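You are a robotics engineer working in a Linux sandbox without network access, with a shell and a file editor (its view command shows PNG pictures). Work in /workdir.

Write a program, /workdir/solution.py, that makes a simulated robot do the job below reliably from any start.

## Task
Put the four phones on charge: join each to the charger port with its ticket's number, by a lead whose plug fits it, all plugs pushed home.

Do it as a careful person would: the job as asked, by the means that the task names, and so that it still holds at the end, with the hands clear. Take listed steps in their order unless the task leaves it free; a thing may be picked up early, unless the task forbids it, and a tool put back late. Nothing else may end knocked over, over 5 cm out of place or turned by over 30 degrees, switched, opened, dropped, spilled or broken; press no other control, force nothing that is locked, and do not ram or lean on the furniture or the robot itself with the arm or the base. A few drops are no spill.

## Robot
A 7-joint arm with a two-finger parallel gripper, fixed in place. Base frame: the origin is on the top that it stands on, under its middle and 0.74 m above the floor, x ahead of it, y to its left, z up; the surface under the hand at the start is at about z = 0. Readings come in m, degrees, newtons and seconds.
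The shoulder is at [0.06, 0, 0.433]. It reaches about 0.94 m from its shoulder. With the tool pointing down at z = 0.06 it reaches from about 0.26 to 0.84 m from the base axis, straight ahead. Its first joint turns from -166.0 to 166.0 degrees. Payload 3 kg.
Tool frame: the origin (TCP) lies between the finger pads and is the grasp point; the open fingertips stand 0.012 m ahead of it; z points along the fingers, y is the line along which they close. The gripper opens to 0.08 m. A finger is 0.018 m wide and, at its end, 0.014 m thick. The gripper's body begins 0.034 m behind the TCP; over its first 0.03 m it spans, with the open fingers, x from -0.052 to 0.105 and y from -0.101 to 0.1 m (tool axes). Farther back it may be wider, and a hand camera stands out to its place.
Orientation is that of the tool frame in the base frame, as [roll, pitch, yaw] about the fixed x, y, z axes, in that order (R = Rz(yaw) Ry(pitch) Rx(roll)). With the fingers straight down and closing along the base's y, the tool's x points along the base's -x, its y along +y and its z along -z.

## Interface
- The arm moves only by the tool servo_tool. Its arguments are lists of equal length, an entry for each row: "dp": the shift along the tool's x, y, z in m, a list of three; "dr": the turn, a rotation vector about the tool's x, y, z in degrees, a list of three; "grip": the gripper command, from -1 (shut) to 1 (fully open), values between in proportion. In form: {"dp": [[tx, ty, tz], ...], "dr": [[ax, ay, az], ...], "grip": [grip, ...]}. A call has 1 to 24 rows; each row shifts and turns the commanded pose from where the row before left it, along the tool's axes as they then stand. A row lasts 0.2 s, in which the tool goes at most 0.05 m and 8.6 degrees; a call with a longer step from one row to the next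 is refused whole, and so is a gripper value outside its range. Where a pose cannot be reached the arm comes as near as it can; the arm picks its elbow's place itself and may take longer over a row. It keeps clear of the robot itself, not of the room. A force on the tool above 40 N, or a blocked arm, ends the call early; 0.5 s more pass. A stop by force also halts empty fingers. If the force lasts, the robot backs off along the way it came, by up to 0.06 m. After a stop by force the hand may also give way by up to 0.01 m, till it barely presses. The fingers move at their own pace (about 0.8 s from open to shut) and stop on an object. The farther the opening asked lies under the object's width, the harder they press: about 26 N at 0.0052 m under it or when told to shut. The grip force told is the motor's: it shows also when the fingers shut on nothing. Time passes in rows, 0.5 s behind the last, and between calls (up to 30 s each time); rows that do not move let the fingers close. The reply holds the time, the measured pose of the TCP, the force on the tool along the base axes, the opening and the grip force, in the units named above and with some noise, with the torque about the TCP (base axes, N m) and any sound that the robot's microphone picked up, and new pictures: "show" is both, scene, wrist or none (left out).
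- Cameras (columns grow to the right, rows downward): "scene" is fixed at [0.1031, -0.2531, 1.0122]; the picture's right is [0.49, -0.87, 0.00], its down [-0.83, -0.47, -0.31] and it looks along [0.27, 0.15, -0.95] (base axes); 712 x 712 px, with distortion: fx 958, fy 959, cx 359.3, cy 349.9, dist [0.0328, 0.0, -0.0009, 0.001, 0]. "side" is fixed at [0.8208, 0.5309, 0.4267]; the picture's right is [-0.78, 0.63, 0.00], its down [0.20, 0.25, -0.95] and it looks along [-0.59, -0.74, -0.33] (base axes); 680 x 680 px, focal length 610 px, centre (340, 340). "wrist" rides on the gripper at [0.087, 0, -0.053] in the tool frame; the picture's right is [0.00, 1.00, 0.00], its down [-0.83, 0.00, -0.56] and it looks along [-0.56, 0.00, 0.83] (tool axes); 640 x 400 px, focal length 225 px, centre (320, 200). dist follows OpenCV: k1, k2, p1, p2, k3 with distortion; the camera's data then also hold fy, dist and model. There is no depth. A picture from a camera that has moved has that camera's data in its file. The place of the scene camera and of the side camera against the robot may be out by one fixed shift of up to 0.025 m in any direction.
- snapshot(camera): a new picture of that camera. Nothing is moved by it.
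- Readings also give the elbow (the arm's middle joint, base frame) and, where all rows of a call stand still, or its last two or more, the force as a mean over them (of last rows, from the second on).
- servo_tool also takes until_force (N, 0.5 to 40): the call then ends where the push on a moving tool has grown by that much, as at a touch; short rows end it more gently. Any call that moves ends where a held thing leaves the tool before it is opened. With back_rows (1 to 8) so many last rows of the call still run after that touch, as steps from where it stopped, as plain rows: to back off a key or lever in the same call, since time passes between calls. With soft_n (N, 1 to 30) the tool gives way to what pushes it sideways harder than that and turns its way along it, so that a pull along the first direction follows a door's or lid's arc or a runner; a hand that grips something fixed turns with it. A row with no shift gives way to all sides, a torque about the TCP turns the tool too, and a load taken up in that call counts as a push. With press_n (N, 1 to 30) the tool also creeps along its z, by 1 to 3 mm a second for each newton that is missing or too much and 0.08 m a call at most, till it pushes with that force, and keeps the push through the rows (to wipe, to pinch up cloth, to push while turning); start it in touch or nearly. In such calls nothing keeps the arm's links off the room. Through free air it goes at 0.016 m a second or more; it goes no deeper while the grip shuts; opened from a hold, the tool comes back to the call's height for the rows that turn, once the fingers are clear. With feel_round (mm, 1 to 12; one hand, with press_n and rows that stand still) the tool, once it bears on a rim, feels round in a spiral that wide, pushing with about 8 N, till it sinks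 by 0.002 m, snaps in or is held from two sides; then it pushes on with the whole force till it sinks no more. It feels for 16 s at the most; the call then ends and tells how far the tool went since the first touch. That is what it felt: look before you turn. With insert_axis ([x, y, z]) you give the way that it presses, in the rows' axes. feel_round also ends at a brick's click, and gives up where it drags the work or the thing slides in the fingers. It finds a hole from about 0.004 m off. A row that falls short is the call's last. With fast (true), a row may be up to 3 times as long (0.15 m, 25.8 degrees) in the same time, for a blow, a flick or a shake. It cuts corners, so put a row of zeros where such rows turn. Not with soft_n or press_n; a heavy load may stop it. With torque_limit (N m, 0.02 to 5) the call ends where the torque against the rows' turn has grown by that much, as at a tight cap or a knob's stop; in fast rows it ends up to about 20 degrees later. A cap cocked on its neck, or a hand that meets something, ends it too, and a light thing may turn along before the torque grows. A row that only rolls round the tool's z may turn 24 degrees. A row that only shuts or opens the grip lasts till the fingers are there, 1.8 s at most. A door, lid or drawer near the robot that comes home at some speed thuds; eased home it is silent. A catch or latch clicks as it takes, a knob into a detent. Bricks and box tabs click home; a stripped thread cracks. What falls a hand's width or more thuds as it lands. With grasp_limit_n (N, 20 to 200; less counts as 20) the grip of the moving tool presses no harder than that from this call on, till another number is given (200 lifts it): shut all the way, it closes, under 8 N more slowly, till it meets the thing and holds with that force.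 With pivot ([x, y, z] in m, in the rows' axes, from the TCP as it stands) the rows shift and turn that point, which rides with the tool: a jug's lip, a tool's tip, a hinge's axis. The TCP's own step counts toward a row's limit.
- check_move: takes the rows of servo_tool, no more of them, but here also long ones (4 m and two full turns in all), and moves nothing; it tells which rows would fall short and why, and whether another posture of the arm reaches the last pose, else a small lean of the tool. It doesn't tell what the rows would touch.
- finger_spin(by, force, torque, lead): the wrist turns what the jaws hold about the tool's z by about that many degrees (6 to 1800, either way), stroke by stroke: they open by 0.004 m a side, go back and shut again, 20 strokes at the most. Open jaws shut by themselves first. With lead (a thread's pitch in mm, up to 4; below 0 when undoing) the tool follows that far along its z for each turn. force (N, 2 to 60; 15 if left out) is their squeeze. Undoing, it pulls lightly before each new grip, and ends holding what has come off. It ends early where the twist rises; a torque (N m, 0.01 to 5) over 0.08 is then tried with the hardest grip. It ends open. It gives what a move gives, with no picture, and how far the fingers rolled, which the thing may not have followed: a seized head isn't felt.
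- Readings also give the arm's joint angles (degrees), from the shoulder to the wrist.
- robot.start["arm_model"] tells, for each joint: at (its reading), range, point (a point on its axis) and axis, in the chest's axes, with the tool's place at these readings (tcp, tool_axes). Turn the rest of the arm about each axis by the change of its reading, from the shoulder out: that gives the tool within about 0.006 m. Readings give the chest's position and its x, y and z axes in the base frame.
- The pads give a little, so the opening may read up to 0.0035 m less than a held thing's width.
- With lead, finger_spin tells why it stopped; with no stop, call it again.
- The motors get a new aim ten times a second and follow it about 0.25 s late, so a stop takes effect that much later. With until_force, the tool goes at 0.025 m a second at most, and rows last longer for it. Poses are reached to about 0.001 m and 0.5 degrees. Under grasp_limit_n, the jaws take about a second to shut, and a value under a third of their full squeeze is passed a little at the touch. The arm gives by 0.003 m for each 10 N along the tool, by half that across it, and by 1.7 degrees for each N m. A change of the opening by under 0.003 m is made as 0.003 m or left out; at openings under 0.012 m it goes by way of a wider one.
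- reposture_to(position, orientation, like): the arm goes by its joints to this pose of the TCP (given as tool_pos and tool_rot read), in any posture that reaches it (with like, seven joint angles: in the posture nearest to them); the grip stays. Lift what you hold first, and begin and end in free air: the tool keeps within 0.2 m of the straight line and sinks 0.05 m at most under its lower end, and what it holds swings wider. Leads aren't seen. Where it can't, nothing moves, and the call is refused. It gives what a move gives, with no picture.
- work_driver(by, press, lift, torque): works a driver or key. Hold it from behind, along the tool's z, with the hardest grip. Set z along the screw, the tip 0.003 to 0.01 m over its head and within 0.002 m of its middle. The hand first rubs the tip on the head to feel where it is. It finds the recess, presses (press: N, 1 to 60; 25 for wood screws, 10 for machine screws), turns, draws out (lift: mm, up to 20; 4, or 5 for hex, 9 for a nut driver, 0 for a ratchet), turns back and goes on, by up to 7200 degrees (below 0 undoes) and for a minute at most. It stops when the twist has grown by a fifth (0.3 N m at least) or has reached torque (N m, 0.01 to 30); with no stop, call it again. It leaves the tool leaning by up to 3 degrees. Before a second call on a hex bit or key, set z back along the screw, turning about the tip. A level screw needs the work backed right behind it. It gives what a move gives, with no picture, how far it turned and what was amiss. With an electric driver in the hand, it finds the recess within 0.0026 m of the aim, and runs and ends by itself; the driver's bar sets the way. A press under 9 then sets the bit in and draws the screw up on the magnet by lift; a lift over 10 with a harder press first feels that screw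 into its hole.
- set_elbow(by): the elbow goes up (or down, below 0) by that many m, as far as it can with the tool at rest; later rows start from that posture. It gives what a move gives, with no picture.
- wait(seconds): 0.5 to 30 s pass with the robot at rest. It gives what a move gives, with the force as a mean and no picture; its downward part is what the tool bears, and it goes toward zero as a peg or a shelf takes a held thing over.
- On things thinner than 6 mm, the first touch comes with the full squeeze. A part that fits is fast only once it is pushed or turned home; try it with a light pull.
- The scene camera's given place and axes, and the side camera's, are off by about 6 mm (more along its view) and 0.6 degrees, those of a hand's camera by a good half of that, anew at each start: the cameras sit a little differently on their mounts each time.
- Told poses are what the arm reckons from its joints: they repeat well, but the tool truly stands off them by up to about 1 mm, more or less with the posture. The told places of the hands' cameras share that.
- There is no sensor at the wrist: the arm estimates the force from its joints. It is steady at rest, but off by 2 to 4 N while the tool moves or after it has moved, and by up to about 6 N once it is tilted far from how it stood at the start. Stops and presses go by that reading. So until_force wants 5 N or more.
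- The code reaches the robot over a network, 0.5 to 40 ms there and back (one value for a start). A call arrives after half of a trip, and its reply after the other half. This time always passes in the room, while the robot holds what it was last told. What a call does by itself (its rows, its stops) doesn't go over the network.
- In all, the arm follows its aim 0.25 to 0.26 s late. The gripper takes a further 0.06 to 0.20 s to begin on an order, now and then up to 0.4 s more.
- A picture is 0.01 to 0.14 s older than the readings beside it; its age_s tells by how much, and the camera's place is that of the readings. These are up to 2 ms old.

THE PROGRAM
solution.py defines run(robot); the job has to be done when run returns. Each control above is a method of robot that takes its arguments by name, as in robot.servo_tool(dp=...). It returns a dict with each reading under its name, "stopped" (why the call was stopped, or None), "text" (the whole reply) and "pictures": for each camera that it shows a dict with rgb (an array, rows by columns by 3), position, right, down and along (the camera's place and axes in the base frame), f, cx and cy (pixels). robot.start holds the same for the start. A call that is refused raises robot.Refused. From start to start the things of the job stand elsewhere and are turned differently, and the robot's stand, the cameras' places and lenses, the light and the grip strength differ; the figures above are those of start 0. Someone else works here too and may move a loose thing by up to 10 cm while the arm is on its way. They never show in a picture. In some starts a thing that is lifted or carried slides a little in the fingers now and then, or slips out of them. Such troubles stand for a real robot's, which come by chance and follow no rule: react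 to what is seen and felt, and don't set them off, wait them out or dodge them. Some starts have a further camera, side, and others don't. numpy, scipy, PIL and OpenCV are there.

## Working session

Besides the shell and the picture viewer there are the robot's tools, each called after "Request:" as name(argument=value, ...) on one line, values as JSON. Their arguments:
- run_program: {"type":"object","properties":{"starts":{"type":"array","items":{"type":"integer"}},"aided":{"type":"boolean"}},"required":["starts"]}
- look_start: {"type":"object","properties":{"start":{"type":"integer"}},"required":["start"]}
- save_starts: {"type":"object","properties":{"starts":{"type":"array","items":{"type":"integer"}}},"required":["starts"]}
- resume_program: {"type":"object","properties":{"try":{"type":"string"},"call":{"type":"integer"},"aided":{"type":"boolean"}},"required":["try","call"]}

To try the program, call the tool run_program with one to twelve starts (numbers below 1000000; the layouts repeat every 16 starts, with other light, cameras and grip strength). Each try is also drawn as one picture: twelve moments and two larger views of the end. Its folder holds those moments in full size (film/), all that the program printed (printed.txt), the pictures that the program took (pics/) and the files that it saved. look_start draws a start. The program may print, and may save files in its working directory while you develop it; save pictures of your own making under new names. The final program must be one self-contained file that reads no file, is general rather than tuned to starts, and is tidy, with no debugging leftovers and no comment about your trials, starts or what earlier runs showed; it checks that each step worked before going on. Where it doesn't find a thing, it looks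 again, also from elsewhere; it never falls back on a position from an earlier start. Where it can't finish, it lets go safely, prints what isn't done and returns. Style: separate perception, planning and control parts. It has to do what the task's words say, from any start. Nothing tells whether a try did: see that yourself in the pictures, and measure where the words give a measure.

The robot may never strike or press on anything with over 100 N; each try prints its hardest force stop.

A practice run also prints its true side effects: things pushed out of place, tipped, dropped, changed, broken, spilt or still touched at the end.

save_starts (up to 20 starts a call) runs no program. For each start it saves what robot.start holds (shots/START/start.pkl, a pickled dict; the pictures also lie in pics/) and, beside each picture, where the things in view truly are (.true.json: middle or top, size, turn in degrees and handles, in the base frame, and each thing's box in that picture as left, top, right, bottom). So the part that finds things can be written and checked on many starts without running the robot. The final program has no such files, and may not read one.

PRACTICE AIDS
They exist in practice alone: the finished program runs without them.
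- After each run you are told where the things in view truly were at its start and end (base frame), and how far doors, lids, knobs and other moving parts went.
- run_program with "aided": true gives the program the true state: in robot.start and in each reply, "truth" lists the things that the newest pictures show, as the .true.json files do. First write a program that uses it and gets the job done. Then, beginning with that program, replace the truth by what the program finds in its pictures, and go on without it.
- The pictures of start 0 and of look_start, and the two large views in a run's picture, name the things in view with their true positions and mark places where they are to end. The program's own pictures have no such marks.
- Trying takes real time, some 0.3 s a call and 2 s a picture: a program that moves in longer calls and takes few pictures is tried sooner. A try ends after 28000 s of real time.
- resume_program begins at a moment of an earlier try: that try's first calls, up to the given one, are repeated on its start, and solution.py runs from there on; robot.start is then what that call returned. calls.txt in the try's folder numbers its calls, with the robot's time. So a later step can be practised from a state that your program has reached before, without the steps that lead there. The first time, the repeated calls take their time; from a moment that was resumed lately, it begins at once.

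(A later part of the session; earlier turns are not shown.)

```bash
cd /workdir && cat src/c_rack.py src/d_plugs.py
```

```text
# ======================================================================================
# Perception: the rack, its tickets and sockets, and the hand camera's mount
# ======================================================================================

LABELS = np.array([(x, LABEL_Y, LABEL_Z) for x in PORT_X])
TICKETS = np.array([(x, y, TICKET_Z) for x, y in CRADLES])


def bright_squares(view):
    """Pixel centres of bright patches on a dark ground that have about a number label's size."""
    value = cv2.GaussianBlur(view.rgb.max(2), (0, 0), 0.6)
    found = []
    for level in np.geomspace(45, 225, 12):
        outlines, _ = cv2.findContours((value > level).astype(np.uint8), cv2.RETR_LIST, cv2.CHAIN_APPROX_NONE)
        for outline in outlines:
            if not 24 <= len(outline) <= 700:
                continue
            hull = view.on_level(cv2.convexHull(outline)[:, 0], 0.055)[:, :2].astype(np.float32) * 1000
            (x, y), sides, _ = cv2.minAreaRect(hull)
            if min(sides) < 21 or max(sides) > 42 or cv2.contourArea(hull) < 0.8 * sides[0] * sides[1]:
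                continue
            centre = np.array([x / 1000, y / 1000, 0.055])
            if all(np.linalg.norm(centre - other) > 0.012 for other in found):
                found.append(centre)
    return view.project(np.array(found).reshape(-1, 3))


def spot_rack(view):
    """The rack's rough pose from its row of port labels and the tickets beside it, or None."""
    pixels = bright_squares(view)
    high, low = view.on_level(pixels, LABEL_Z)[:, :2], view.on_level(pixels, TICKET_Z)[:, :2]
    model = np.vstack([LABELS, TICKETS])[:, :2]
    best, best_score = None, 5.5
    for a, b in itertools.permutations(range(len(pixels)), 2):
        for i, j in itertools.combinations(range(4), 2):
            if abs(np.linalg.norm(high[a] - high[b]) - (PORT_X[i] - PORT_X[j])) > 0.005:
                continue
            seen, known = high[[a, b]], model[[i, j]]
            for _ in range(2):
                pose = fit_level_pose(known, seen)
                expected = pose(np.c_[model, np.zeros(8)])[:, :2]
                options = np.array([high] * 4 + [low] * 4)
                gaps = np.linalg.norm(options - expected[:, None], axis=2)
                hit = gaps.min(1) < np.repeat([0.007, 0.014], 4)
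                if hit.sum() < 2:
                    break
                seen, known = options[np.arange(8), gaps.argmin(1)][hit], model[hit]
            score = hit.sum() - 10 * gaps.min(1)[hit].sum()
            if score > best_score and hit[:4].sum() >= 3:
                best, best_score = fit_level_pose(known, seen), score
    return best


def fit_level_pose(known, seen):
    a, b = known - known.mean(0), seen - seen.mean(0)
    heading = np.degrees(np.arctan2((a[:, 0] * b[:, 1] - a[:, 1] * b[:, 0]).sum(), (a * b).sum()))
    axes = turn(Z, heading)
    return Pose(np.append(seen.mean(0) - axes[:2, :2] @ known.mean(0), 0.0), axes)


def locate_square(view, rack, centre, half):
    """The pixel at the middle of a label that lies near centre (rack frame), or None."""
    step, reach = 0.00025, 0.007
    for _ in range(2):
        grid = rack(plane_grid(centre, X, Y, np.add(half, reach + 0.002), step))
        patch = np.sqrt(view.sample(grid).max(2))
        shift, sharpness = [], []
        for axis in (0, 1):
            middle, band = patch.shape[axis] // 2, int(0.6 * half[1 - axis] / step)
            profile = np.take(patch, range(middle - band, middle + band + 1), axis).mean(axis)
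            slope = ndimage.gaussian_filter1d(profile, 2.0, order=1)
            tries = len(slope) // 2 + np.arange(-int(reach / step), int(reach / step) + 1)
            span = int(round(half[axis] / step))
            best = tries[np.argmax(np.minimum(slope[tries - span], -slope[tries + span]))]
            edges = []
            for sign in (-1, 1):
                near = best + sign * span + np.arange(-4, 5)
                weight = np.maximum(-sign * slope[near] - 0.5 * np.max(-sign * slope[near]), 1e-9)
                edges.append(near @ weight / weight.sum())
                sharpness.append(np.max(-sign * slope[near]))
            shift.append((np.mean(edges) - len(slope) // 2) * step)
        centre, reach = centre + np.append(shift, 0.0), 0.0015
    corners = rack(centre + np.array([(i, j, 0) for i in (-1, 1) for j in (-1, 1)]) * np.append(half, 0))
    if min(sharpness) < max(0.15, 0.4 * max(sharpness)) or not view.shows(corners).all():
        return None
    return view.project(rack(centre))


def locate_pads(views):
    """The pixels of the outer tip corners of the dark finger pads, from views with the hand fully open."""
    view = views[0]
    shade = cv2.GaussianBlur(np.mean([np.log(each.rgb.sum(2) + 30) for each in views], 0), (0, 0), 0.5)
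    shifts = plane_grid(np.zeros(2), *np.eye(2), (24, 24), 0.2)
    corners = []
    for corner in PAD_CORNERS:
        outward, steps = Y * np.sign(corner[1]), []
        for run, across, reach in ((-outward, Z, np.linspace(0.001, 0.006, 8)), (-Z, outward, np.linspace(0.003, 0.014, 12))):
            *edge, beyond = view.project(view.tool(corner + np.vstack([reach[:, None] * run, across * 0.005])), view.told)
            normal = unit((edge[-1] - edge[0])[::-1] * (1, -1))
            normal *= np.sign(normal @ (beyond - edge[0]))
            steps.append(np.mean([sample_image(shade, shifts + pixel + normal) - sample_image(shade, shifts + pixel - normal)
                                  for pixel in edge], 0).clip(0))
        corners.append(view.project(view.tool(corner), view.told) + shifts.reshape(-1, 2)[np.argmax(steps[0] * steps[1])])
    return np.array(corners)


def fit_rack(views, rack):
    """The rack's pose and the camera's mount that explain the labels, tickets and finger pads in all views.

    Also gives how many labels and tickets were used and how well they fit (pixels).
    """
    squares = np.vstack([LABELS, TICKETS])
    halves = [LABEL_HALF] * 4 + [TICKET_HALF] * 4
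    spread = np.concatenate([[0.02, 0.02, 3.0], [0.003] * 3, [0.008] * 3, [0.001] * 8, [0.0003] * 3 * len(views)])
    start, values, pads = rack, np.zeros(len(spread)), locate_pads(views)

    def unpack(values):
        v = values * spread
        places = squares + np.pad(v[9:17].reshape(4, 2), ((4, 0), (0, 1)))
        cameras = [view.told.nudged(v[3:9]).shifted(wobble) for view, wobble in zip(views, v[17:].reshape(-1, 3))]
        return start * level_pose([v[0], v[1], 0.0], v[2]), v[3:9], places, cameras

    def misfit(values):
        rack, mount, places, cameras = unpack(values)
        pixels = [view.project(rack(places), camera) for view, camera in zip(views, cameras)]
        fingers = views[0].project(views[0].tool(PAD_CORNERS), views[0].told.nudged(mount)) - pads
        return np.concatenate([(pixels[i][k] - pixel) / 0.2 for i, k, pixel in seen]
                              + [values, fingers.mean(0) / (0.1, 0.3), (fingers[1] - fingers[0]) / (0.6, 0.3)])

    for _ in range(2):
        seen = [(i, k, locate_square(view, rack, squares[k], halves[k])) for i, view in enumerate(views) for k in range(8)]
        seen = [entry for entry in seen if entry[2] is not None]
        values = least_squares(misfit, values, loss="soft_l1", f_scale=2.0).x
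        rack, mount, places, _ = unpack(values)
        for view in views:
            view.pose = view.told.nudged(mount)
    errors = misfit(values)[:2 * len(seen)] * 0.2
    return rack, mount, len(seen), float(np.median(np.abs(errors))) if seen else np.inf


def read_square(views, rack, centre, half):
    """The digit on a label, cut to its own box, and the label's hue; None if no view shows it."""
    readings = []
    for view in views:
        pixel = locate_square(view, rack, centre, half)
        if pixel is None:
            continue
        patch = view.sample(plane_grid(view.on_level(pixel, centre[2]), *rack.R.T[:2], np.subtract(half, 0.002), 0.0005))
        paper = np.percentile(patch.reshape(-1, 3), 75, axis=0)
        ink = np.clip(1 - patch.sum(2) / paper.sum(), 0, 1)
        rows, columns = np.nonzero(ink > 0.6 * ink.max())
        digit = cv2.resize(ink[rows.min():rows.max() + 1, columns.min():columns.max() + 1], (16, 24))
        readings.append(np.concatenate([unit((digit - digit.mean()).ravel()), unit(paper)]))
    return np.median(readings, 0) if readings else None


def match_tickets(views, rack):
    """For each cradle, the port whose label shows the ticket's number; None if that isn't certain."""
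    labels = [read_square(views, rack, centre, LABEL_HALF) for centre in LABELS]
    tickets = [read_square(views, rack, centre, TICKET_HALF) for centre in TICKETS]
    if any(label is None for label in labels):
        return None
    unlike = np.array([[1.0 if ticket is None else np.sum((ticket - label) ** 2) for label in labels]
                       for ticket in tickets])
    cradles, ports = linear_sum_assignment(np.minimum(unlike, 0.6))
    return list(ports) if np.sum(unlike[cradles, ports] < 0.6) >= 3 else None


def read_socket(view, rack, x):
    """The kind of a phone's socket near x and its true x (rack frame), or None if it isn't made out."""
    step = 0.0001
    grid = rack(plane_grid(np.array([x, 0.0, SOCKET_Z + 0.0004]), X, Z, (0.013, 0.0018), step))
    if not view.shows(grid).all():
        return None
    patch = np.log(view.sample(grid) + 10)
    across = grid.shape[1] // 2
    found = []
    for kind, half in ((FLAT, 54), (ROUND, 29)):
        for middle in range(across - 35, across + 36):
            away = np.abs(np.arange(grid.shape[1]) - middle)
            face = patch[:, (away > half + 8) & (away < half + 24)]
            colour = face.mean((0, 1))
            contrast = (np.linalg.norm(patch[:, away < half] - colour, axis=2).mean()
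                        - np.linalg.norm(face - colour, axis=2).mean())
            window = patch[:, away < half + 16]
            lopsided = np.linalg.norm(window - window[:, ::-1], axis=2).mean()
            found.append((contrast - lopsided, kind, x + (middle - across) * step))
    score, kind, x = max(found, key=lambda entry: entry[0])
    return (kind, x) if score > 0.1 else None


# ======================================================================================
# Perception: plugs and cords
# ======================================================================================

def mat_hue(views, rack):
    """log(blue / red) of the mat under this light, as the hand camera sees it."""
    grid = rack(plane_grid(np.array([0.0, 0.13, 0.0]), X, Y, (0.25, 0.1), 0.004))
    colours = np.concatenate([view.sample(grid)[view.shows(grid)] for view in views])
    return float(np.median(np.log((colours[:, 2] + 3) / (colours[:, 0] + 3))))


class MatView:
    """A view of the blue mat: its colours over the mat's, and how far a lead covers each pixel.

    Given the colour of one lead among the colours of all, foreign marks the other leads and their rims.
    """

    def __init__(self, view, hue, colour=None, colours=()):
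        self.view = view
        rgb = cv2.GaussianBlur(view.rgb, (0, 0), 0.5) + 3
        smooth = cv2.GaussianBlur(rgb, (0, 0), 1.0)
        likeness = np.clip((np.log(smooth[..., 2] / smooth[..., 0]) - hue + 0.27) / 0.12, 0, 1)
        sunk = smooth[..., 1] < 0.7 * cv2.morphologyEx(smooth[..., 1], cv2.MORPH_CLOSE, np.ones((13, 13)))
        weight = cv2.erode((likeness * view.open_ground * ~sunk).astype(np.float32), np.ones((3, 3))) + 1e-6
        layers = np.dstack([rgb * weight[..., None], weight])
        total = sum(share * cv2.GaussianBlur(layers, (0, 0), sigma) for sigma, share in ((3.5, 1.0), (14, 0.08)))
        self.tint = rgb / (total[..., :3] / total[..., 3:])
        cover = 1 - (self.tint[..., 2] - 0.67 * self.tint[..., 0]) / 0.33
        glare = np.minimum((rgb[..., 0] - 200) / 40, 1.0)
        self.cover = np.maximum(cover / np.maximum(cv2.dilate(cover, np.ones((5, 5))), 1.0), glare)
        self.foreign = np.zeros_like(cover)
        if colour is not None:
            gaps = np.linalg.norm(colour_of(self.tint)[..., None, :] - np.vstack([colour, *colours]), axis=-1)
            core = (self.cover > 0.6) & (gaps.min(-1) < gaps[..., 0] - 0.8)
            core = cv2.morphologyEx(core.astype(np.float32), cv2.MORPH_OPEN, np.ones((2, 2)))
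            self.foreign = cv2.dilate(core, cv2.getStructuringElement(cv2.MORPH_ELLIPSE, (5, 5)))


def colour_of(tint):
    """Lightness and hue, scaled so that sightings of one lead lie within about SAME_COLOUR."""
    return np.stack([np.sqrt(tint[..., 1]) / 0.1, np.arcsinh(10 * np.log(tint[..., 2] / tint[..., 1])) / 0.25], -1)


SAME_COLOUR = 2.6


@dataclass
class Plug:
    """A plug as seen: quality is the share of the picture around it that its outline explains."""
    kind: Kind
    pose: Pose
    colour: np.ndarray = None
    quality: float = 0.0

    @property
    def middle(self):
        return self.pose(-X * BODY_LENGTH / 2)


def plug_outline(kind, x, y, slope_x=0.0, slope_y=0.0):
    """How far rays pass outside the tip and outside the rest; they cross the plug's level at x, y."""
    def part(rear, front, width, thickness):
        rounded = np.where(width == thickness, width, 0.4 * np.minimum(width, thickness))
        seen = width + rounded * (np.sqrt(1 + slope_y ** 2) - 1) + (thickness - rounded) * np.abs(slope_y)
        side = np.abs(y) - seen / 2
        end = np.maximum(rear - x, x - front) - 0.4 * thickness * np.abs(slope_x)
        return np.maximum(side, end)

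    relief = np.interp(x, (-TAIL_LENGTH - 0.002, -TAIL_LENGTH, -BODY_LENGTH), (CORD_WIDTH, 0.0045, 0.006))
    rest = np.minimum(part(-BODY_LENGTH, 0.0, kind.width, kind.thickness), part(-1.0, -0.01, relief, relief))
    return part(-0.005, kind.tip_length, kind.tip_width, kind.tip_thickness), rest


def fit_plug(mat, kind, guess, rear=-0.046, front=0.03):
    """The level plug near the guess whose outline fits best between rear and front."""
    view = mat.view
    box = view.project(guess([(x, y, 0) for x in (rear, front) for y in (-0.015, 0.015)]))
    low, high = np.floor(box.min(0)).astype(int), np.ceil(box.max(0)).astype(int)
    pixels = np.stack(np.meshgrid(np.arange(max(low[0], 0), min(high[0], view.rgb.shape[1])),
                                  np.arange(max(low[1], 0), min(high[1], view.rgb.shape[0]))), -1).reshape(-1, 2)
    pixel_size = np.linalg.norm(guess.p - view.pose.p) / view.focal[0]

    def crossing(pose):
        ray, eye = rays @ pose.R, pose.inverse()(view.pose.p)
        slope = ray[:, :2] / np.minimum(ray[:, 2:], -0.2)
        return (*(eye[:2] - slope * eye[2]).T, *slope.T)

    def moved(values):
        return guess * level_pose([0.004 * values[3], 0.004 * values[4], 0.0], 12 * values[5])

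    def error(model, rest=0.0):
        gap = model - cover
        return np.where(gap < 0, 1 - 0.75 * strange, 1.0) * gap + 0.18 * strange * rest

    def misfit(values, blur):
        tip, rest = (expit(-1.7 * d / blur) for d in plug_outline(kind, *crossing(moved(values))))
        ground, tip_cover, rest_cover = values[:3] + (0.0, 0.9, 0.85)
        model = ground + (rest_cover - ground) * rest + (tip_cover - ground) * np.maximum(tip - rest, 0)
        return np.concatenate([error(model, rest) / 0.2, values * (10, 10, 10, 3, 3, 3)])

    rays = view.rays(pixels)
    x, y = crossing(guess)[:2]
    keep = (x > rear) & (x < front) & (np.abs(y) < 0.014) & (view.open_ground[pixels[:, 1], pixels[:, 0]] > 0)
    if keep.sum() * pixel_size ** 2 < 0.013 * (front - rear):
        return Plug(kind, guess)
    (columns, rows), rays = pixels[keep].T, rays[keep]
    cover, strange = mat.cover[rows, columns], mat.foreign[rows, columns]
    values = np.zeros(6)
    for blur in (max(0.0015, pixel_size), pixel_size):
        result = least_squares(misfit, values, loss="soft_l1", args=(blur,), max_nfev=12, ftol=1e-3)
        values = result.x
    pose = moved(values)
    left, whole = (np.sum(np.minimum(e ** 2, 1.0)) for e in (result.fun[:len(cover)] * 0.2, error(values[0])))
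    top = pose(plane_grid(np.array([-0.011, 0.0, 0.003]), X, Y, (0.009, 0.001), 0.001))
    colour = colour_of(np.median(view.sample(top, mat.tint).reshape(-1, 3), 0))
    return Plug(kind, pose, colour, 1 - left / whole)


def plug_templates(kinds, step):
    """For each kind and heading, weights that answer to a plug whose body lies in their middle."""
    offsets = plane_grid(np.zeros(3), X, Y, (0.03, 0.03), step)
    for kind, heading in itertools.product(kinds, range(0, 360, 10)):
        x, y, _ = np.moveaxis(offsets @ turn(Z, heading) - X * BODY_LENGTH / 2, -1, 0)
        gap = np.where(x > -0.04, np.minimum(*plug_outline(kind, x, y)), 1.0)
        zones = (((gap < 0) & (x > 0), 0.15), ((gap < 0) & (x <= -BODY_LENGTH), 0.1),
                 ((gap < 0) & (x <= 0) & (x > -BODY_LENGTH) & (np.abs(y) > 0.002), 0.75),
                 ((gap > 0.002) & (gap < 0.006) & (x > -0.028), -1.0))
        yield heading, sum(zone * share / zone.sum() for zone, share in zones).astype(np.float32)


def is_whole(mat, plug):
    """Whether all of the plug is in sight, with a body as broad as it should be and bare mat near it."""
    corners = plug.pose([(x, y, 0) for x in (-TAIL_LENGTH, plug.kind.tip_length) for y in (-0.004, 0.004)])
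    half, along = plug.kind.width / 2, np.linspace(-0.019, -0.003, 5)
    body, beside = (mat.view.sample(plug.pose([[(x, y, 0) for x in along] for y in asides]), mat.cover)
                    for asides in ((0.0014 - half, 0.0, half - 0.0014), np.outer((-1, 1), (0.012, 0.017, 0.022)).flat))
    return (mat.view.shows(corners).all() and min(body.mean(1).min(), body.mean(0).min()) > 0.42
            and np.mean(beside < 0.4) > 0.3)


def find_plugs(mat, rack, kinds):
    """The loose plugs of these kinds on the mat under the camera, but for those that are marked as foreign."""
    x, y, height = rack.inverse()(mat.view.pose.p)
    grid = plane_grid(np.array([x, y, 0.004]), X, Y, (0.95 * height, 0.7 * height), 0.001)
    seen = mat.view.shows(rack(grid)) & (grid[..., 1] > 0.005)
    cover = mat.view.sample(rack(grid), np.clip(mat.cover, 0, 1) * (1 - 0.65 * mat.foreign))
    cover = np.where(seen, cover, 0.3).astype(np.float32)
    best, headings = np.zeros_like(cover), np.zeros_like(cover)
    for heading, template in plug_templates(kinds, 0.001):
        score = cv2.filter2D(cover, -1, template) * seen
        headings[score > best] = heading
        best = np.maximum(best, score)
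    plugs = []
    for row, column in np.argwhere((best > 0.33) & (best == ndimage.maximum_filter(best, 15))):
        middle = rack * level_pose(grid[row, column], headings[row, column])
        for options, flips, least in ((kinds[:1], (0,), 0.25), (kinds, (0, 180), 0.5), (kinds, (0,), 0.58)):
            guesses = [middle * level_pose(np.zeros(3), flip) * level_pose(X * BODY_LENGTH / 2, 0) for flip in flips]
            plug = max((fit_plug(mat, kind, guess) for kind in options for guess in guesses),
                       key=lambda fit: fit.quality - 0.03 * (fit.kind not in KINDS))
            middle = Pose(plug.middle, plug.pose.R)
            if plug.quality < least:
                break
        else:
            plugs.append(plug)
    return distinct(plug for plug in plugs if is_whole(mat, plug))


def distinct(plugs):
    """Of several sightings at one place, the best."""
    kept = []
    for plug in sorted(plugs, key=lambda plug: -plug.quality):
        if all(np.linalg.norm(plug.middle - other.middle) > 0.009 for other in kept):
            kept.append(plug)
    return kept


def is_home(mat, kind, seat):
    """Whether the rear of a plug, seen against the mat, is where it is when the plug is home at seat."""
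    plug = fit_plug(mat, kind, seat, -TAIL_LENGTH - 0.002, -0.012)
    ahead, aside, _ = seat.inverse()(plug.pose(-X * BODY_LENGTH)) + X * BODY_LENGTH
    return plug.quality > 0.6 and -0.0022 < ahead < 0.004 and abs(aside) < 0.003


def cord_stub(pose):
    """The first points of the cord behind a plug, if it ran straight."""
    return pose(-(TAIL_LENGTH + CORD_STEP * np.arange(-1, 7))[:, None] * X) * (1, 1, 0) + Z * 0.002


def trace_cord(mat, start, colour):
    """Points on the mat along a cord of this colour: those of start, and on as far as it can be followed."""
    view, points, doubt = mat.view, list(start), 0
    bends = np.radians(np.arange(-24, 25, 3))[:, None] + np.radians([-14, -7, 0, 7, 14])[:, None, None] * np.arange(4)
    while len(points) * CORD_STEP < CORD_LENGTH - 0.02 and doubt < 5:
        angles = np.radians(heading_of(points[-1] - points[-2])) + bends.reshape(-1, 4)
        ahead = np.stack([np.cos(angles), np.sin(angles), 0 * angles], -1)
        arcs = points[-1] + np.cumsum(ahead * CORD_STEP, 1)
        middle, left, right = (np.clip(view.sample(arcs + np.cross(Z, ahead) * side, mat.cover), 0, 1)
                               for side in (0.0, 0.0042, -0.0042))
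        alike = np.exp(-np.sum((colour_of(view.sample(arcs, mat.tint)) - colour) ** 2, -1) / SAME_COLOUR ** 2)
        ridge = (middle - (left + right) / 3) * (0.05 + 0.95 * alike) * view.shows(arcs)
        best = np.argmax(ridge @ (1.5, 1.0, 0.8, 0.6) - 0.5 * np.abs(bends.reshape(-1, 4)).mean(1))
        doubt = doubt + 1 if ridge[best, 0] < 0.18 else 0
        points.append(arcs[best, 0])
    return np.array(points[:len(points) - doubt])


def held_roll(views, kind, held):
    """How far a plug in the fingers is rolled from held: the roll at which its cross edges are sharpest.

    The views show it before different backgrounds, and only edges that are in all of them count.
    """
    middle, half = kind.tip_length / 2, (kind.tip_width / 2 - 0.001, kind.tip_length / 2 + 0.007)
    grid = plane_grid(np.array([middle, 0.0, 0.001]), Y, X, half, 0.0003)

    def sharpness(roll):
        points = (held * Pose(np.zeros(3), turn(X, roll)))(grid)
        edges = [np.diff(np.log(view.sample(view.tool(points)) + 15).mean(1), axis=0) for view in views]
        return np.sum(np.min(np.abs(edges), 0) ** 2)

    return max(np.arange(-45, 45.1, 0.5), key=sharpness)
```

```bash
cd /workdir && cat src/e_plan.py src/g_arm.py
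```

```text
# ======================================================================================
# Planning: which plug goes where, and in which order
# ======================================================================================

TURNS = 12


@dataclass(eq=False)
class Socket:
    """A charger port or a phone's socket.

    roll is what the hand needs to get there past the robot's plate. A plug can be gripped that way
    only while a helper socket holds it; needs lists the sockets that have to be empty for all this.
    """
    name: str
    kind: Kind
    place: np.ndarray
    roll: float = 0.0
    helper: "Socket" = None
    needs: tuple = ()

    def seat(self, rack):
        """The pose of a plug that is home in it."""
        return rack * level_pose(self.place, -90.0)


@dataclass(eq=False)
class End:
    """One plug of a lead: where it was last seen, where it belongs and where it sits."""
    colour: np.ndarray
    kind: Kind
    seen: Plug = None
    other: "End" = None
    socket: Socket = None
    sits_in: Socket = None
    turns: int = 0
    misses: list = field(default_factory=list)

    def kinds(self):
        """What a loose plug of this lead may look like."""
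        kinds = [self.kind] + [self.other.kind] * (self.other.sits_in is None)
        return kinds + [self.kind.on_edge()] * (self.kind is not ROUND)

    def most_clutter(self):
        """How much may lie in the fingers' way, in square centimetres: more, the longer it takes."""
        return 0.2 + 0.04 * self.turns

    def untried(self, grips):
        return [grip for grip in grips if all(np.linalg.norm(grip.hand.p - miss) > 0.007 for miss in self.misses)]

    def place(self, rack):
        """Where it is, in the rack frame, as far as that is known."""
        if self.sits_in or not self.seen:
            return (self.sits_in or self.socket).place
        return rack.inverse()(self.seen.middle)


def sort_into_leads(plugs, kinds):
    """The phone ends of the leads, one for each of the kinds, from sightings; None if a lead is missing."""
    groups = []
    for plug in sorted(distinct(plugs), key=lambda plug: -plug.quality):
        group = min(groups, key=lambda group: np.linalg.norm(group[0].colour - plug.colour), default=None)
        if group is None or np.linalg.norm(group[0].colour - plug.colour) > SAME_COLOUR:
            groups.append([plug])
        elif len(group) == 1 and (group[0].kind is WIDE) != (plug.kind is WIDE):
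            group.append(plug)
    groups = sorted(groups, key=lambda group: -sum(plug.quality for plug in group))[:len(kinds)]
    if len(groups) < len(kinds):
        return None
    ends = []
    clash = [[any(plug.kind not in (WIDE, kind) for plug in group) for kind in kinds] for group in groups]
    for row, column in zip(*linear_sum_assignment(clash)):
        if clash[row][column]:
            return None
        colour = np.mean([plug.colour for plug in groups[row]], 0)
        small, wide = (End(colour, kind, next((plug for plug in groups[row] if plug.kind is kind), None))
                       for kind in (kinds[column], WIDE))
        small.other, wide.other = wide, small
        ends.append(small)
    return ends


def plan_help(phone, phones):
    """Picks the helper for a phone that needs a rolled hand: a socket of the same kind, in easy reach."""
    phone.helper = next((other for other in phones if other.kind is phone.kind and not other.roll), None)
    phone.needs = tuple(other for other in phones if other is phone.helper
                        or 0 < abs(other.place[0] - phone.place[0]) < 0.1)


def share_out(ends, phones, ports, rack):
    """Gives each lead a phone that it fits and that phone's port, and returns all plugs in working order."""
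    def along(end):
        return rack.inverse()((end.seen or end.other.seen).middle)[0]

    def cost(end, phone, port):
        crossed = (along(end) - along(end.other)) * (phone.place[0] - port.place[0]) < 0
        return 100 * (end.kind is not phone.kind) + 0.1 * crossed + (along(end) - phone.place[0]) ** 2

    costs = [[cost(end, phone, port) for phone, port in zip(phones, ports)] for end in ends]
    for row, column in zip(*linear_sum_assignment(costs)):
        ends[row].socket, ends[row].other.socket = phones[column], ports[column]
    # The wide plugs in front of the ports go before cords come to lie on them. Then comes the lead
    # that needs a rolled hand, while the helper socket and the neighbouring phone are still free.
    ends = sorted(ends, key=lambda end: abs(along(end.other) - end.other.socket.place[0]))
    leads = [each for end in sorted(ends, key=lambda end: not end.socket.roll) for each in (end.other, end)]
    return list(dict.fromkeys([end.other for end in ends[:2]] + leads))


def next_end(ends):
    """The plug to work on: the first that is not home and not in another's way; stubborn ones wait."""
    todo = [end for end in ends if end.sits_in is not end.socket and end.turns < TURNS]
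    needed = [socket for end in todo for socket in end.socket.needs]
    return min((end for end in todo if end.socket not in needed), default=None,
               key=lambda end: (end.sits_in is None, end.turns // 4))


class SocketSearch:
    """How likely a socket is at each offset (aside, up) from where the tip expects it."""

    def __init__(self):
        self.offsets = plane_grid(np.zeros(2), X[:2], Y[:2], (0.004, 0.005), 0.0002)
        self.chance = sum(share * np.exp(-0.5 * np.sum((self.offsets / spread) ** 2, -1)) / np.prod(spread)
                          for share, spread in ((0.8, (0.0006, 0.0008)), (0.2, (0.0012, 0.002))))

    def best(self):
        catch = ndimage.gaussian_filter(self.chance, 3)
        return self.offsets[np.unravel_index(catch.argmax(), catch.shape)]

    def missed(self, offset):
        self.chance *= 1 - 0.85 * expit((0.0008 - np.linalg.norm(self.offsets - offset, axis=-1)) / 0.00015)


# ======================================================================================
# Planning: room for the hand, grips, and places on the mat
# ======================================================================================

def box_points(low, high, spacing=0.017):
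    axes = [np.linspace(a, b, max(2, int(np.ceil((b - a) / spacing)) + 1)) for a, b in zip(low, high)]
    return np.array(list(itertools.product(*axes)))


HAND_POINTS = np.vstack([box_points((-0.018, -0.101, -0.09), (0.018, 0.101, -0.034)),
                         box_points((-0.052, -0.02, -0.07), (-0.02, 0.02, -0.034)),
                         box_points((0.07, -0.016, -0.07), (0.105, 0.016, -0.038))])
ROBOT_PLATE = ((-0.3, -0.13, 0.06), (0.14, 0.21, 0.1))
RACK_BOXES = (((-0.245, -0.16, 0.0), (0.245, 0.008, 0.028)), ((-0.24, -0.15, 0.0), (0.24, 0.0, 0.043)),
              ((-0.07, -0.085, 0.0), (0.07, 0.0, 0.065)))
TOUCH_GAP = 0.001
STIFF_STEPS = 10


def gap_to(points, box):
    return np.linalg.norm(np.maximum(np.maximum(box[0] - points, points - box[1]), 0), axis=1).min()


def has_room(hand, opening, rack, taken, margin=0.003):
    """Whether the hand stands clear of the robot's plate, the mat, the rack and the plugs in it."""
    body = hand(HAND_POINTS)
    finger = np.vstack([FINGER, box_points((-0.009, 0, -0.009), (0.009, 0.014, 0.012), 0.007)]) + Y * opening / 2
    points = rack.inverse()(np.vstack([body, hand(finger), hand(finger * (1, -1, 1))]))
    plugs = [(socket.place - (0.008, 0.0, 0.012), socket.place + (0.008, 0.045, 0.005)) for socket in taken]
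    return (gap_to(body, ROBOT_PLATE) > 0.007 and body[:, 2].min() > 0.011
            and all(gap_to(points, box) > margin for box in (*RACK_BOXES, *plugs)))


def hand_on_mat(point, heading, lean):
    """The hand with its fingertips just on the mat, on both sides of a point at the height of a plug's axis."""
    axes, tilt = hand_axes(heading, lean), np.radians(lean)
    drop = 0.012 * np.cos(tilt) + 0.009 * abs(np.sin(tilt))
    return Pose(np.array([point[0], point[1], 0.004]) - axes[:, 2] * (drop - 0.004) / np.cos(tilt), axes)


@dataclass
class Grip:
    """A way to take hold of something on the mat.

    held is a plug's pose in the tool frame; width is what the fingers read when they hold it well
    enough to plug it in (0 for a grip that can only move it); along counts the points of a cord.
    """
    hand: Pose
    opening: float
    lean: float
    cost: float
    held: Pose = None
    width: float = 0.0
    along: int = 0


def clutter(mat, hand, opening, own, width):
    """The area, in square centimetres, of other cords and plugs that the fingers would land on or enclose.

    What is to be gripped runs along the x of own and is that wide. Cords may hang above the mat.
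    """
    view, areas = mat.view, []
    for height in (0.003, 0.018):
        middle = hand.p + hand.R[:, 2] * (height - hand.p[2]) / hand.R[2, 2]
        points = plane_grid(middle, np.cross(Z, hand.R[:, 1]), hand.R[:, 1], (0.011, opening / 2 + 0.015), 0.001)
        is_own = np.abs(own.inverse()(view.on_level(view.project(points), 0.003))[..., 1]) < width / 2 + 0.002
        blocked = (view.sample(points, mat.cover) > 0.6) & (~is_own | (view.sample(points, mat.foreign) > 0.5))
        areas.append(np.where(view.shows(points), blocked, 0.1).sum() / 100)
    return max(areas)


def plug_grips(mat, plug, rack, taken, most_clutter):
    """Grips on a lying plug, the best first: on its body or strain relief to plug it in, elsewhere to move it."""
    kind, grips = plug.kind, []
    places = ((-0.0143, kind.width, 0.0), (-0.0325, 0.0052, 2.5), (-0.004, 0.0, 6.0), (-0.023, 0.0, 6.0),
              (0.008, 0.0, 6.5))
    for (ahead, width, cost), skew, lean, flip in itertools.product(
            places, (0, -14, 14, -28, 28, -42, 42), (8, 20, 32), (0, 180)):
        heading, ahead = heading_of(plug.pose.R[:, 0]) + skew, ahead + (lean - 8) * (-0.00009 if flip else 0.00009)
        lying = level_pose(plug.pose(X * ahead), heading) * level_pose(-X * ahead, 0.0)
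        hand = hand_on_mat(plug.pose(X * ahead), heading + flip, lean)
        span = 0.006 if ahead < -0.03 else kind.width
        opening = span + 0.007 + BODY_LENGTH * abs(np.sin(np.radians(skew)))
        if flip or abs(skew) > (28 if width == kind.width else 14):
            width, cost = 0.0, max(cost, 6.0) + flip / 120
        area = clutter(mat, hand, opening, plug.pose, span)
        if area < most_clutter and abs(wrist_turn(hand)) < WRIST_RANGE and has_room(hand, opening, rack, taken):
            cost += lean / 20 + abs(skew) / 14 + 8 * area
            grips.append(Grip(hand, opening, lean, cost, hand.inverse() * lying, width))
    return sorted(grips, key=lambda grip: grip.cost)


def cord_grips(mat, cord, stretch, rack, taken, most_clutter):
    """Pinches of a stretch of a traced cord; the best, near its first point, first."""
    grips = []
    for along in range(max(stretch[0], 2), min(stretch[1], len(cord) - 2), 2):
        run = level_pose(cord[along], heading_of(cord[along - 2] - cord[along + 2]))
        for skew, flip, lean in itertools.product((0, -22, 22, -42, 42), (0, 180), (6, 25, -12)):
            hand = hand_on_mat(run.p, heading_of(run.R[:, 0]) + skew + flip, lean)
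            opening = 0.014 + 0.02 * abs(np.tan(np.radians(skew)))
            area = clutter(mat, hand, opening, run, 0.0055)
            if area < most_clutter and abs(wrist_turn(hand)) < WRIST_RANGE and has_room(hand, opening, rack, taken):
                cost = along / 10 + abs(skew) / 22 + abs(lean - 6) / 20 + flip / 180 + 8 * area
                grips.append(Grip(hand, opening, lean, cost, along=along))
    return sorted(grips, key=lambda grip: grip.cost)


def body_grip(lean):
    """The hand's pose, in a plug's frame, for holding it by its body."""
    return hand_on_mat(-X * 0.0143, 0.0, lean).shifted(-Z * 0.003)


def tail_grip(roll):
    """The rolled hand's pose, in a plug's frame, for holding it by its round strain relief."""
    axes = hand_axes(0.0, 10.0, roll)
    return Pose(-X * (TAIL_LENGTH - 0.0015) - axes[:, 2] * 0.0065, axes)


class Ground:
    """What lies where on the mat in front of the rack, as last seen; what wasn't seen counts as covered."""

    STEP = 0.002

    def __init__(self, rack):
        self.rack = rack
        self.grid = plane_grid(np.array([0.02, 0.16, 0.002]), X, Y, (0.4, 0.16), self.STEP)
        self.covered = np.ones(self.grid.shape[:2], bool)

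    def update(self, mat):
        points = self.rack(self.grid)
        seen = mat.view.shows(points)
        self.covered[seen] = mat.view.sample(points, cv2.blur(mat.cover, (3, 3)))[seen] > 0.6

    def forget(self, points, radius):
        """Counts the mat around these points as clear, since what lies there is about to move."""
        for point in self.rack.inverse()(points):
            self.covered &= np.linalg.norm((self.grid - point)[..., :2], axis=-1) > radius

    def crowding(self, points):
        """0 where the fingers would come down clear of everything, rising to 1 on top of something."""
        clearance = ndimage.distance_transform_edt(~self.covered) * self.STEP
        cells = (self.rack.inverse()(points) - self.grid[0, 0]) / self.STEP
        return np.clip(1 - ndimage.map_coordinates(clearance, cells.T[1::-1], order=1) / 0.038, 0, 1)

    def awkwardness(self, points):
        """How far places are outside the part of the mat where the hand can take a plug from any side."""
        x, y, _ = self.rack.inverse()(points).T
        return np.max([0 * x, 0.06 - y, y - 0.24, x - 0.3, 0.285 - points[:, 0]], 0)

    def badness(self, points, end):
        """How poor places are for a loose plug. On the wrong side of its other end, a cord twists or loops."""
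        local, other = self.rack.inverse()(points), end.other.place(self.rack)
        side = np.sign(end.socket.place[0] - end.other.socket.place[0])
        wrong_side = np.maximum(0.04 - side * (local[:, 0] - other[0]), 0)
        astray = np.hypot(local[:, 0] - end.socket.place[0], local[:, 1] - 0.09)
        return 4 * self.crowding(points) + 60 * self.awkwardness(points) + 25 * wrong_side + 4 * astray

    def spots(self, end, slack):
        """Places on the mat, within slack of the lead's other end if that is fast."""
        spots = self.rack(self.grid[::4, ::4].reshape(-1, 3))
        within = np.linalg.norm(spots - self.rack(end.other.place(self.rack)), axis=1) < slack
        return spots[(within | (end.other.sits_in is None)) & (self.awkwardness(spots) < 0.04)]

    def free_spots(self, end, near):
        """Places close to near at which to lay a plug, the best first."""
        spots = self.spots(end, CORD_LENGTH - 0.11)
        return spots[np.argsort(self.badness(spots, end) + 5 * np.linalg.norm(spots - near, axis=1))[:60:6]]

    def tows(self, end, chain, swing, slack):
        """Places to bring the chain's last point to, each with where its first will lie; the best first.

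        A short chain keeps its shape and turns by swing; a long one trails.
        """
        spots = self.spots(end, slack)
        ways = np.linalg.norm(spots - chain[-1], axis=1)
        spots, ways = (each[(ways > 0.025) & (ways < 0.2)] for each in (spots, ways))
        if len(chain) <= STIFF_STEPS:
            lying = spots + turn(Z, swing) @ (chain[0] - chain[-1])
        else:
            lying = trail(chain, spots)
        cost = self.badness(lying, end) + self.crowding(spots) + 12 * ways
        return [(spots[k], lying[k]) for k in np.argsort(cost)[:200:5]]


def trail(chain, goals):
    """Where a chain's first point ends when its last is drawn straight to each of the goals."""
    chains, links = np.repeat(chain[None], len(goals), 0), np.linalg.norm(np.diff(chain, axis=0), axis=1)
    for share in np.linspace(0, 1, 30):
        chains[:, -1] = chain[-1] + (goals - chain[-1]) * share
        for k in range(len(chain) - 2, -1, -1):
            link = chains[:, k] - chains[:, k + 1]
            length = np.linalg.norm(link, axis=1, keepdims=True) + 1e-9
            chains[:, k] = chains[:, k + 1] + link * np.minimum(links[k] / length, 1)
    return chains[:, 0]


# ======================================================================================
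# Control: the arm
# ======================================================================================

class Arm:
    """Straight moves, the fingers and pictures. aim is the commanded pose, from which the robot's rows count."""

    def __init__(self, robot):
        self.robot, self.reading = robot, robot.start
        self.aim, self.gap, self.mount = self.pose, FULL_OPENING, np.zeros(6)
        self.sounds = ""

    @property
    def pose(self):
        axes = Rotation.from_euler("xyz", self.reading["tool_rot"], degrees=True).as_matrix()
        return Pose(np.array(self.reading["tool_pos"], float), axes)

    @property
    def opening(self):
        return self.reading["gripper_width"]

    def rows(self, goals, step, swing):
        rows, start = [], self.aim
        for goal in goals:
            for end in by_the_front(start, goal):
                change = Rotation.from_matrix(start.R.T @ end.R).as_rotvec()
                shift = end.p - start.p
                count = int(np.ceil(max(1, np.linalg.norm(shift) / step, np.degrees(np.linalg.norm(change)) / swing)))
                for k in range(count):
                    axes = start.R @ Rotation.from_rotvec(change * k / count).as_matrix()
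                    rows.append(np.append(axes.T @ shift, np.degrees(change)) / count)
                start = end
        return rows

    def arguments(self, rows):
        return dict(dp=[row[:3].tolist() for row in rows], dr=[row[3:].tolist() for row in rows],
                    grip=[float(np.clip(2 * self.gap / FULL_OPENING - 1, -1, 1))] * len(rows))

    def send(self, rows, **options):
        self.reading = self.robot.servo_tool(**self.arguments(rows), **options)
        self.sounds += str(self.reading.get("heard") or "")

    def can_reach(self, *goals):
        rows = self.rows(goals, 0.05, 8.5)
        for stretch in (2, 4, 8):
            if len(rows) > 24:
                rows = self.rows(goals, 0.05 * stretch, 8.5 * stretch)
        try:
            return "every row is in reach" in self.robot.check_move(**self.arguments(rows))["text"]
        except self.robot.Refused:
            return False

    def move(self, *goals, step=0.04, swing=8.0, rest=0, **options):
        """Goes through the goals in straight lines; tells whether it got to the last one."""
        rows = self.rows(goals, step, swing) + [np.zeros(6)] * rest
        for first in range(0, len(rows), 24):
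            self.send(rows[first:first + 24], **options)
            if self.reading["stopped"]:
                break
        error = goals[-1].inverse() * self.pose
        twist = Rotation.from_matrix(error.R).as_rotvec()
        arrived = not self.reading["stopped"] and np.linalg.norm(error.p) < 0.005 and np.linalg.norm(twist) < 0.035
        # The hand stops a little off its aim at random, so a reading corrects the reckoning only in part.
        trust = 1.0 if not arrived else 0.7 if np.linalg.norm(self.aim.p - goals[-1].p) > 0.04 else 0.25
        self.aim = goals[-1].nudged(trust * np.append(error.p, twist))
        return arrived

    def shift(self, by, **options):
        return self.move(self.aim.shifted(by), **options)

    def push(self, way, force, step=0.002):
        """Goes along way until the force has grown by that much; tells whether it did."""
        start, axis = self.aim, unit(way)
        self.shift(way, step=step, until_force=force)
        touched = bool(self.reading["stopped"])
        self.aim = start.shifted(axis * ((self.pose.p - start.p) @ axis) if touched else way)
        return touched

    @property
    def is_twisted(self):
        """Whether the upper arm or the forearm has rolled so far that joints may soon reach their ends."""
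        _, _, upper_arm, _, forearm, wrist, _ = self.reading["joint angles"]
        return abs(upper_arm) > 45 or abs(forearm) > (100 if wrist > 0 else 60)

    def untwist(self, goal):
        """Goes by the joints, in free air, to a pose in the plain posture: elbow up and forearm not rolled."""
        like = [heading_of(goal.p), 0.0, 0.0, 135.0, 0.0, 30.0, 180.0 - WRIST_MIDDLE - wrist_turn(goal)]
        angles = Rotation.from_matrix(goal.R).as_euler("xyz", degrees=True)
        try:
            self.reading = self.robot.reposture_to(position=goal.p.tolist(), orientation=angles.tolist(), like=like)
        except self.robot.Refused:
            return
        self.aim = self.pose

    def set_fingers(self, gap):
        self.gap = gap
        self.send([np.zeros(6)])

    def heard(self, sound):
        """Whether this sound has come since it was last asked for."""
        came, self.sounds = sound in self.sounds, self.sounds.replace(sound, "")
        return came

    def look(self):
        picture = self.robot.snapshot(camera="wrist")["pictures"]["wrist"]
        return View(picture, self.pose, self.opening, self.mount)
```

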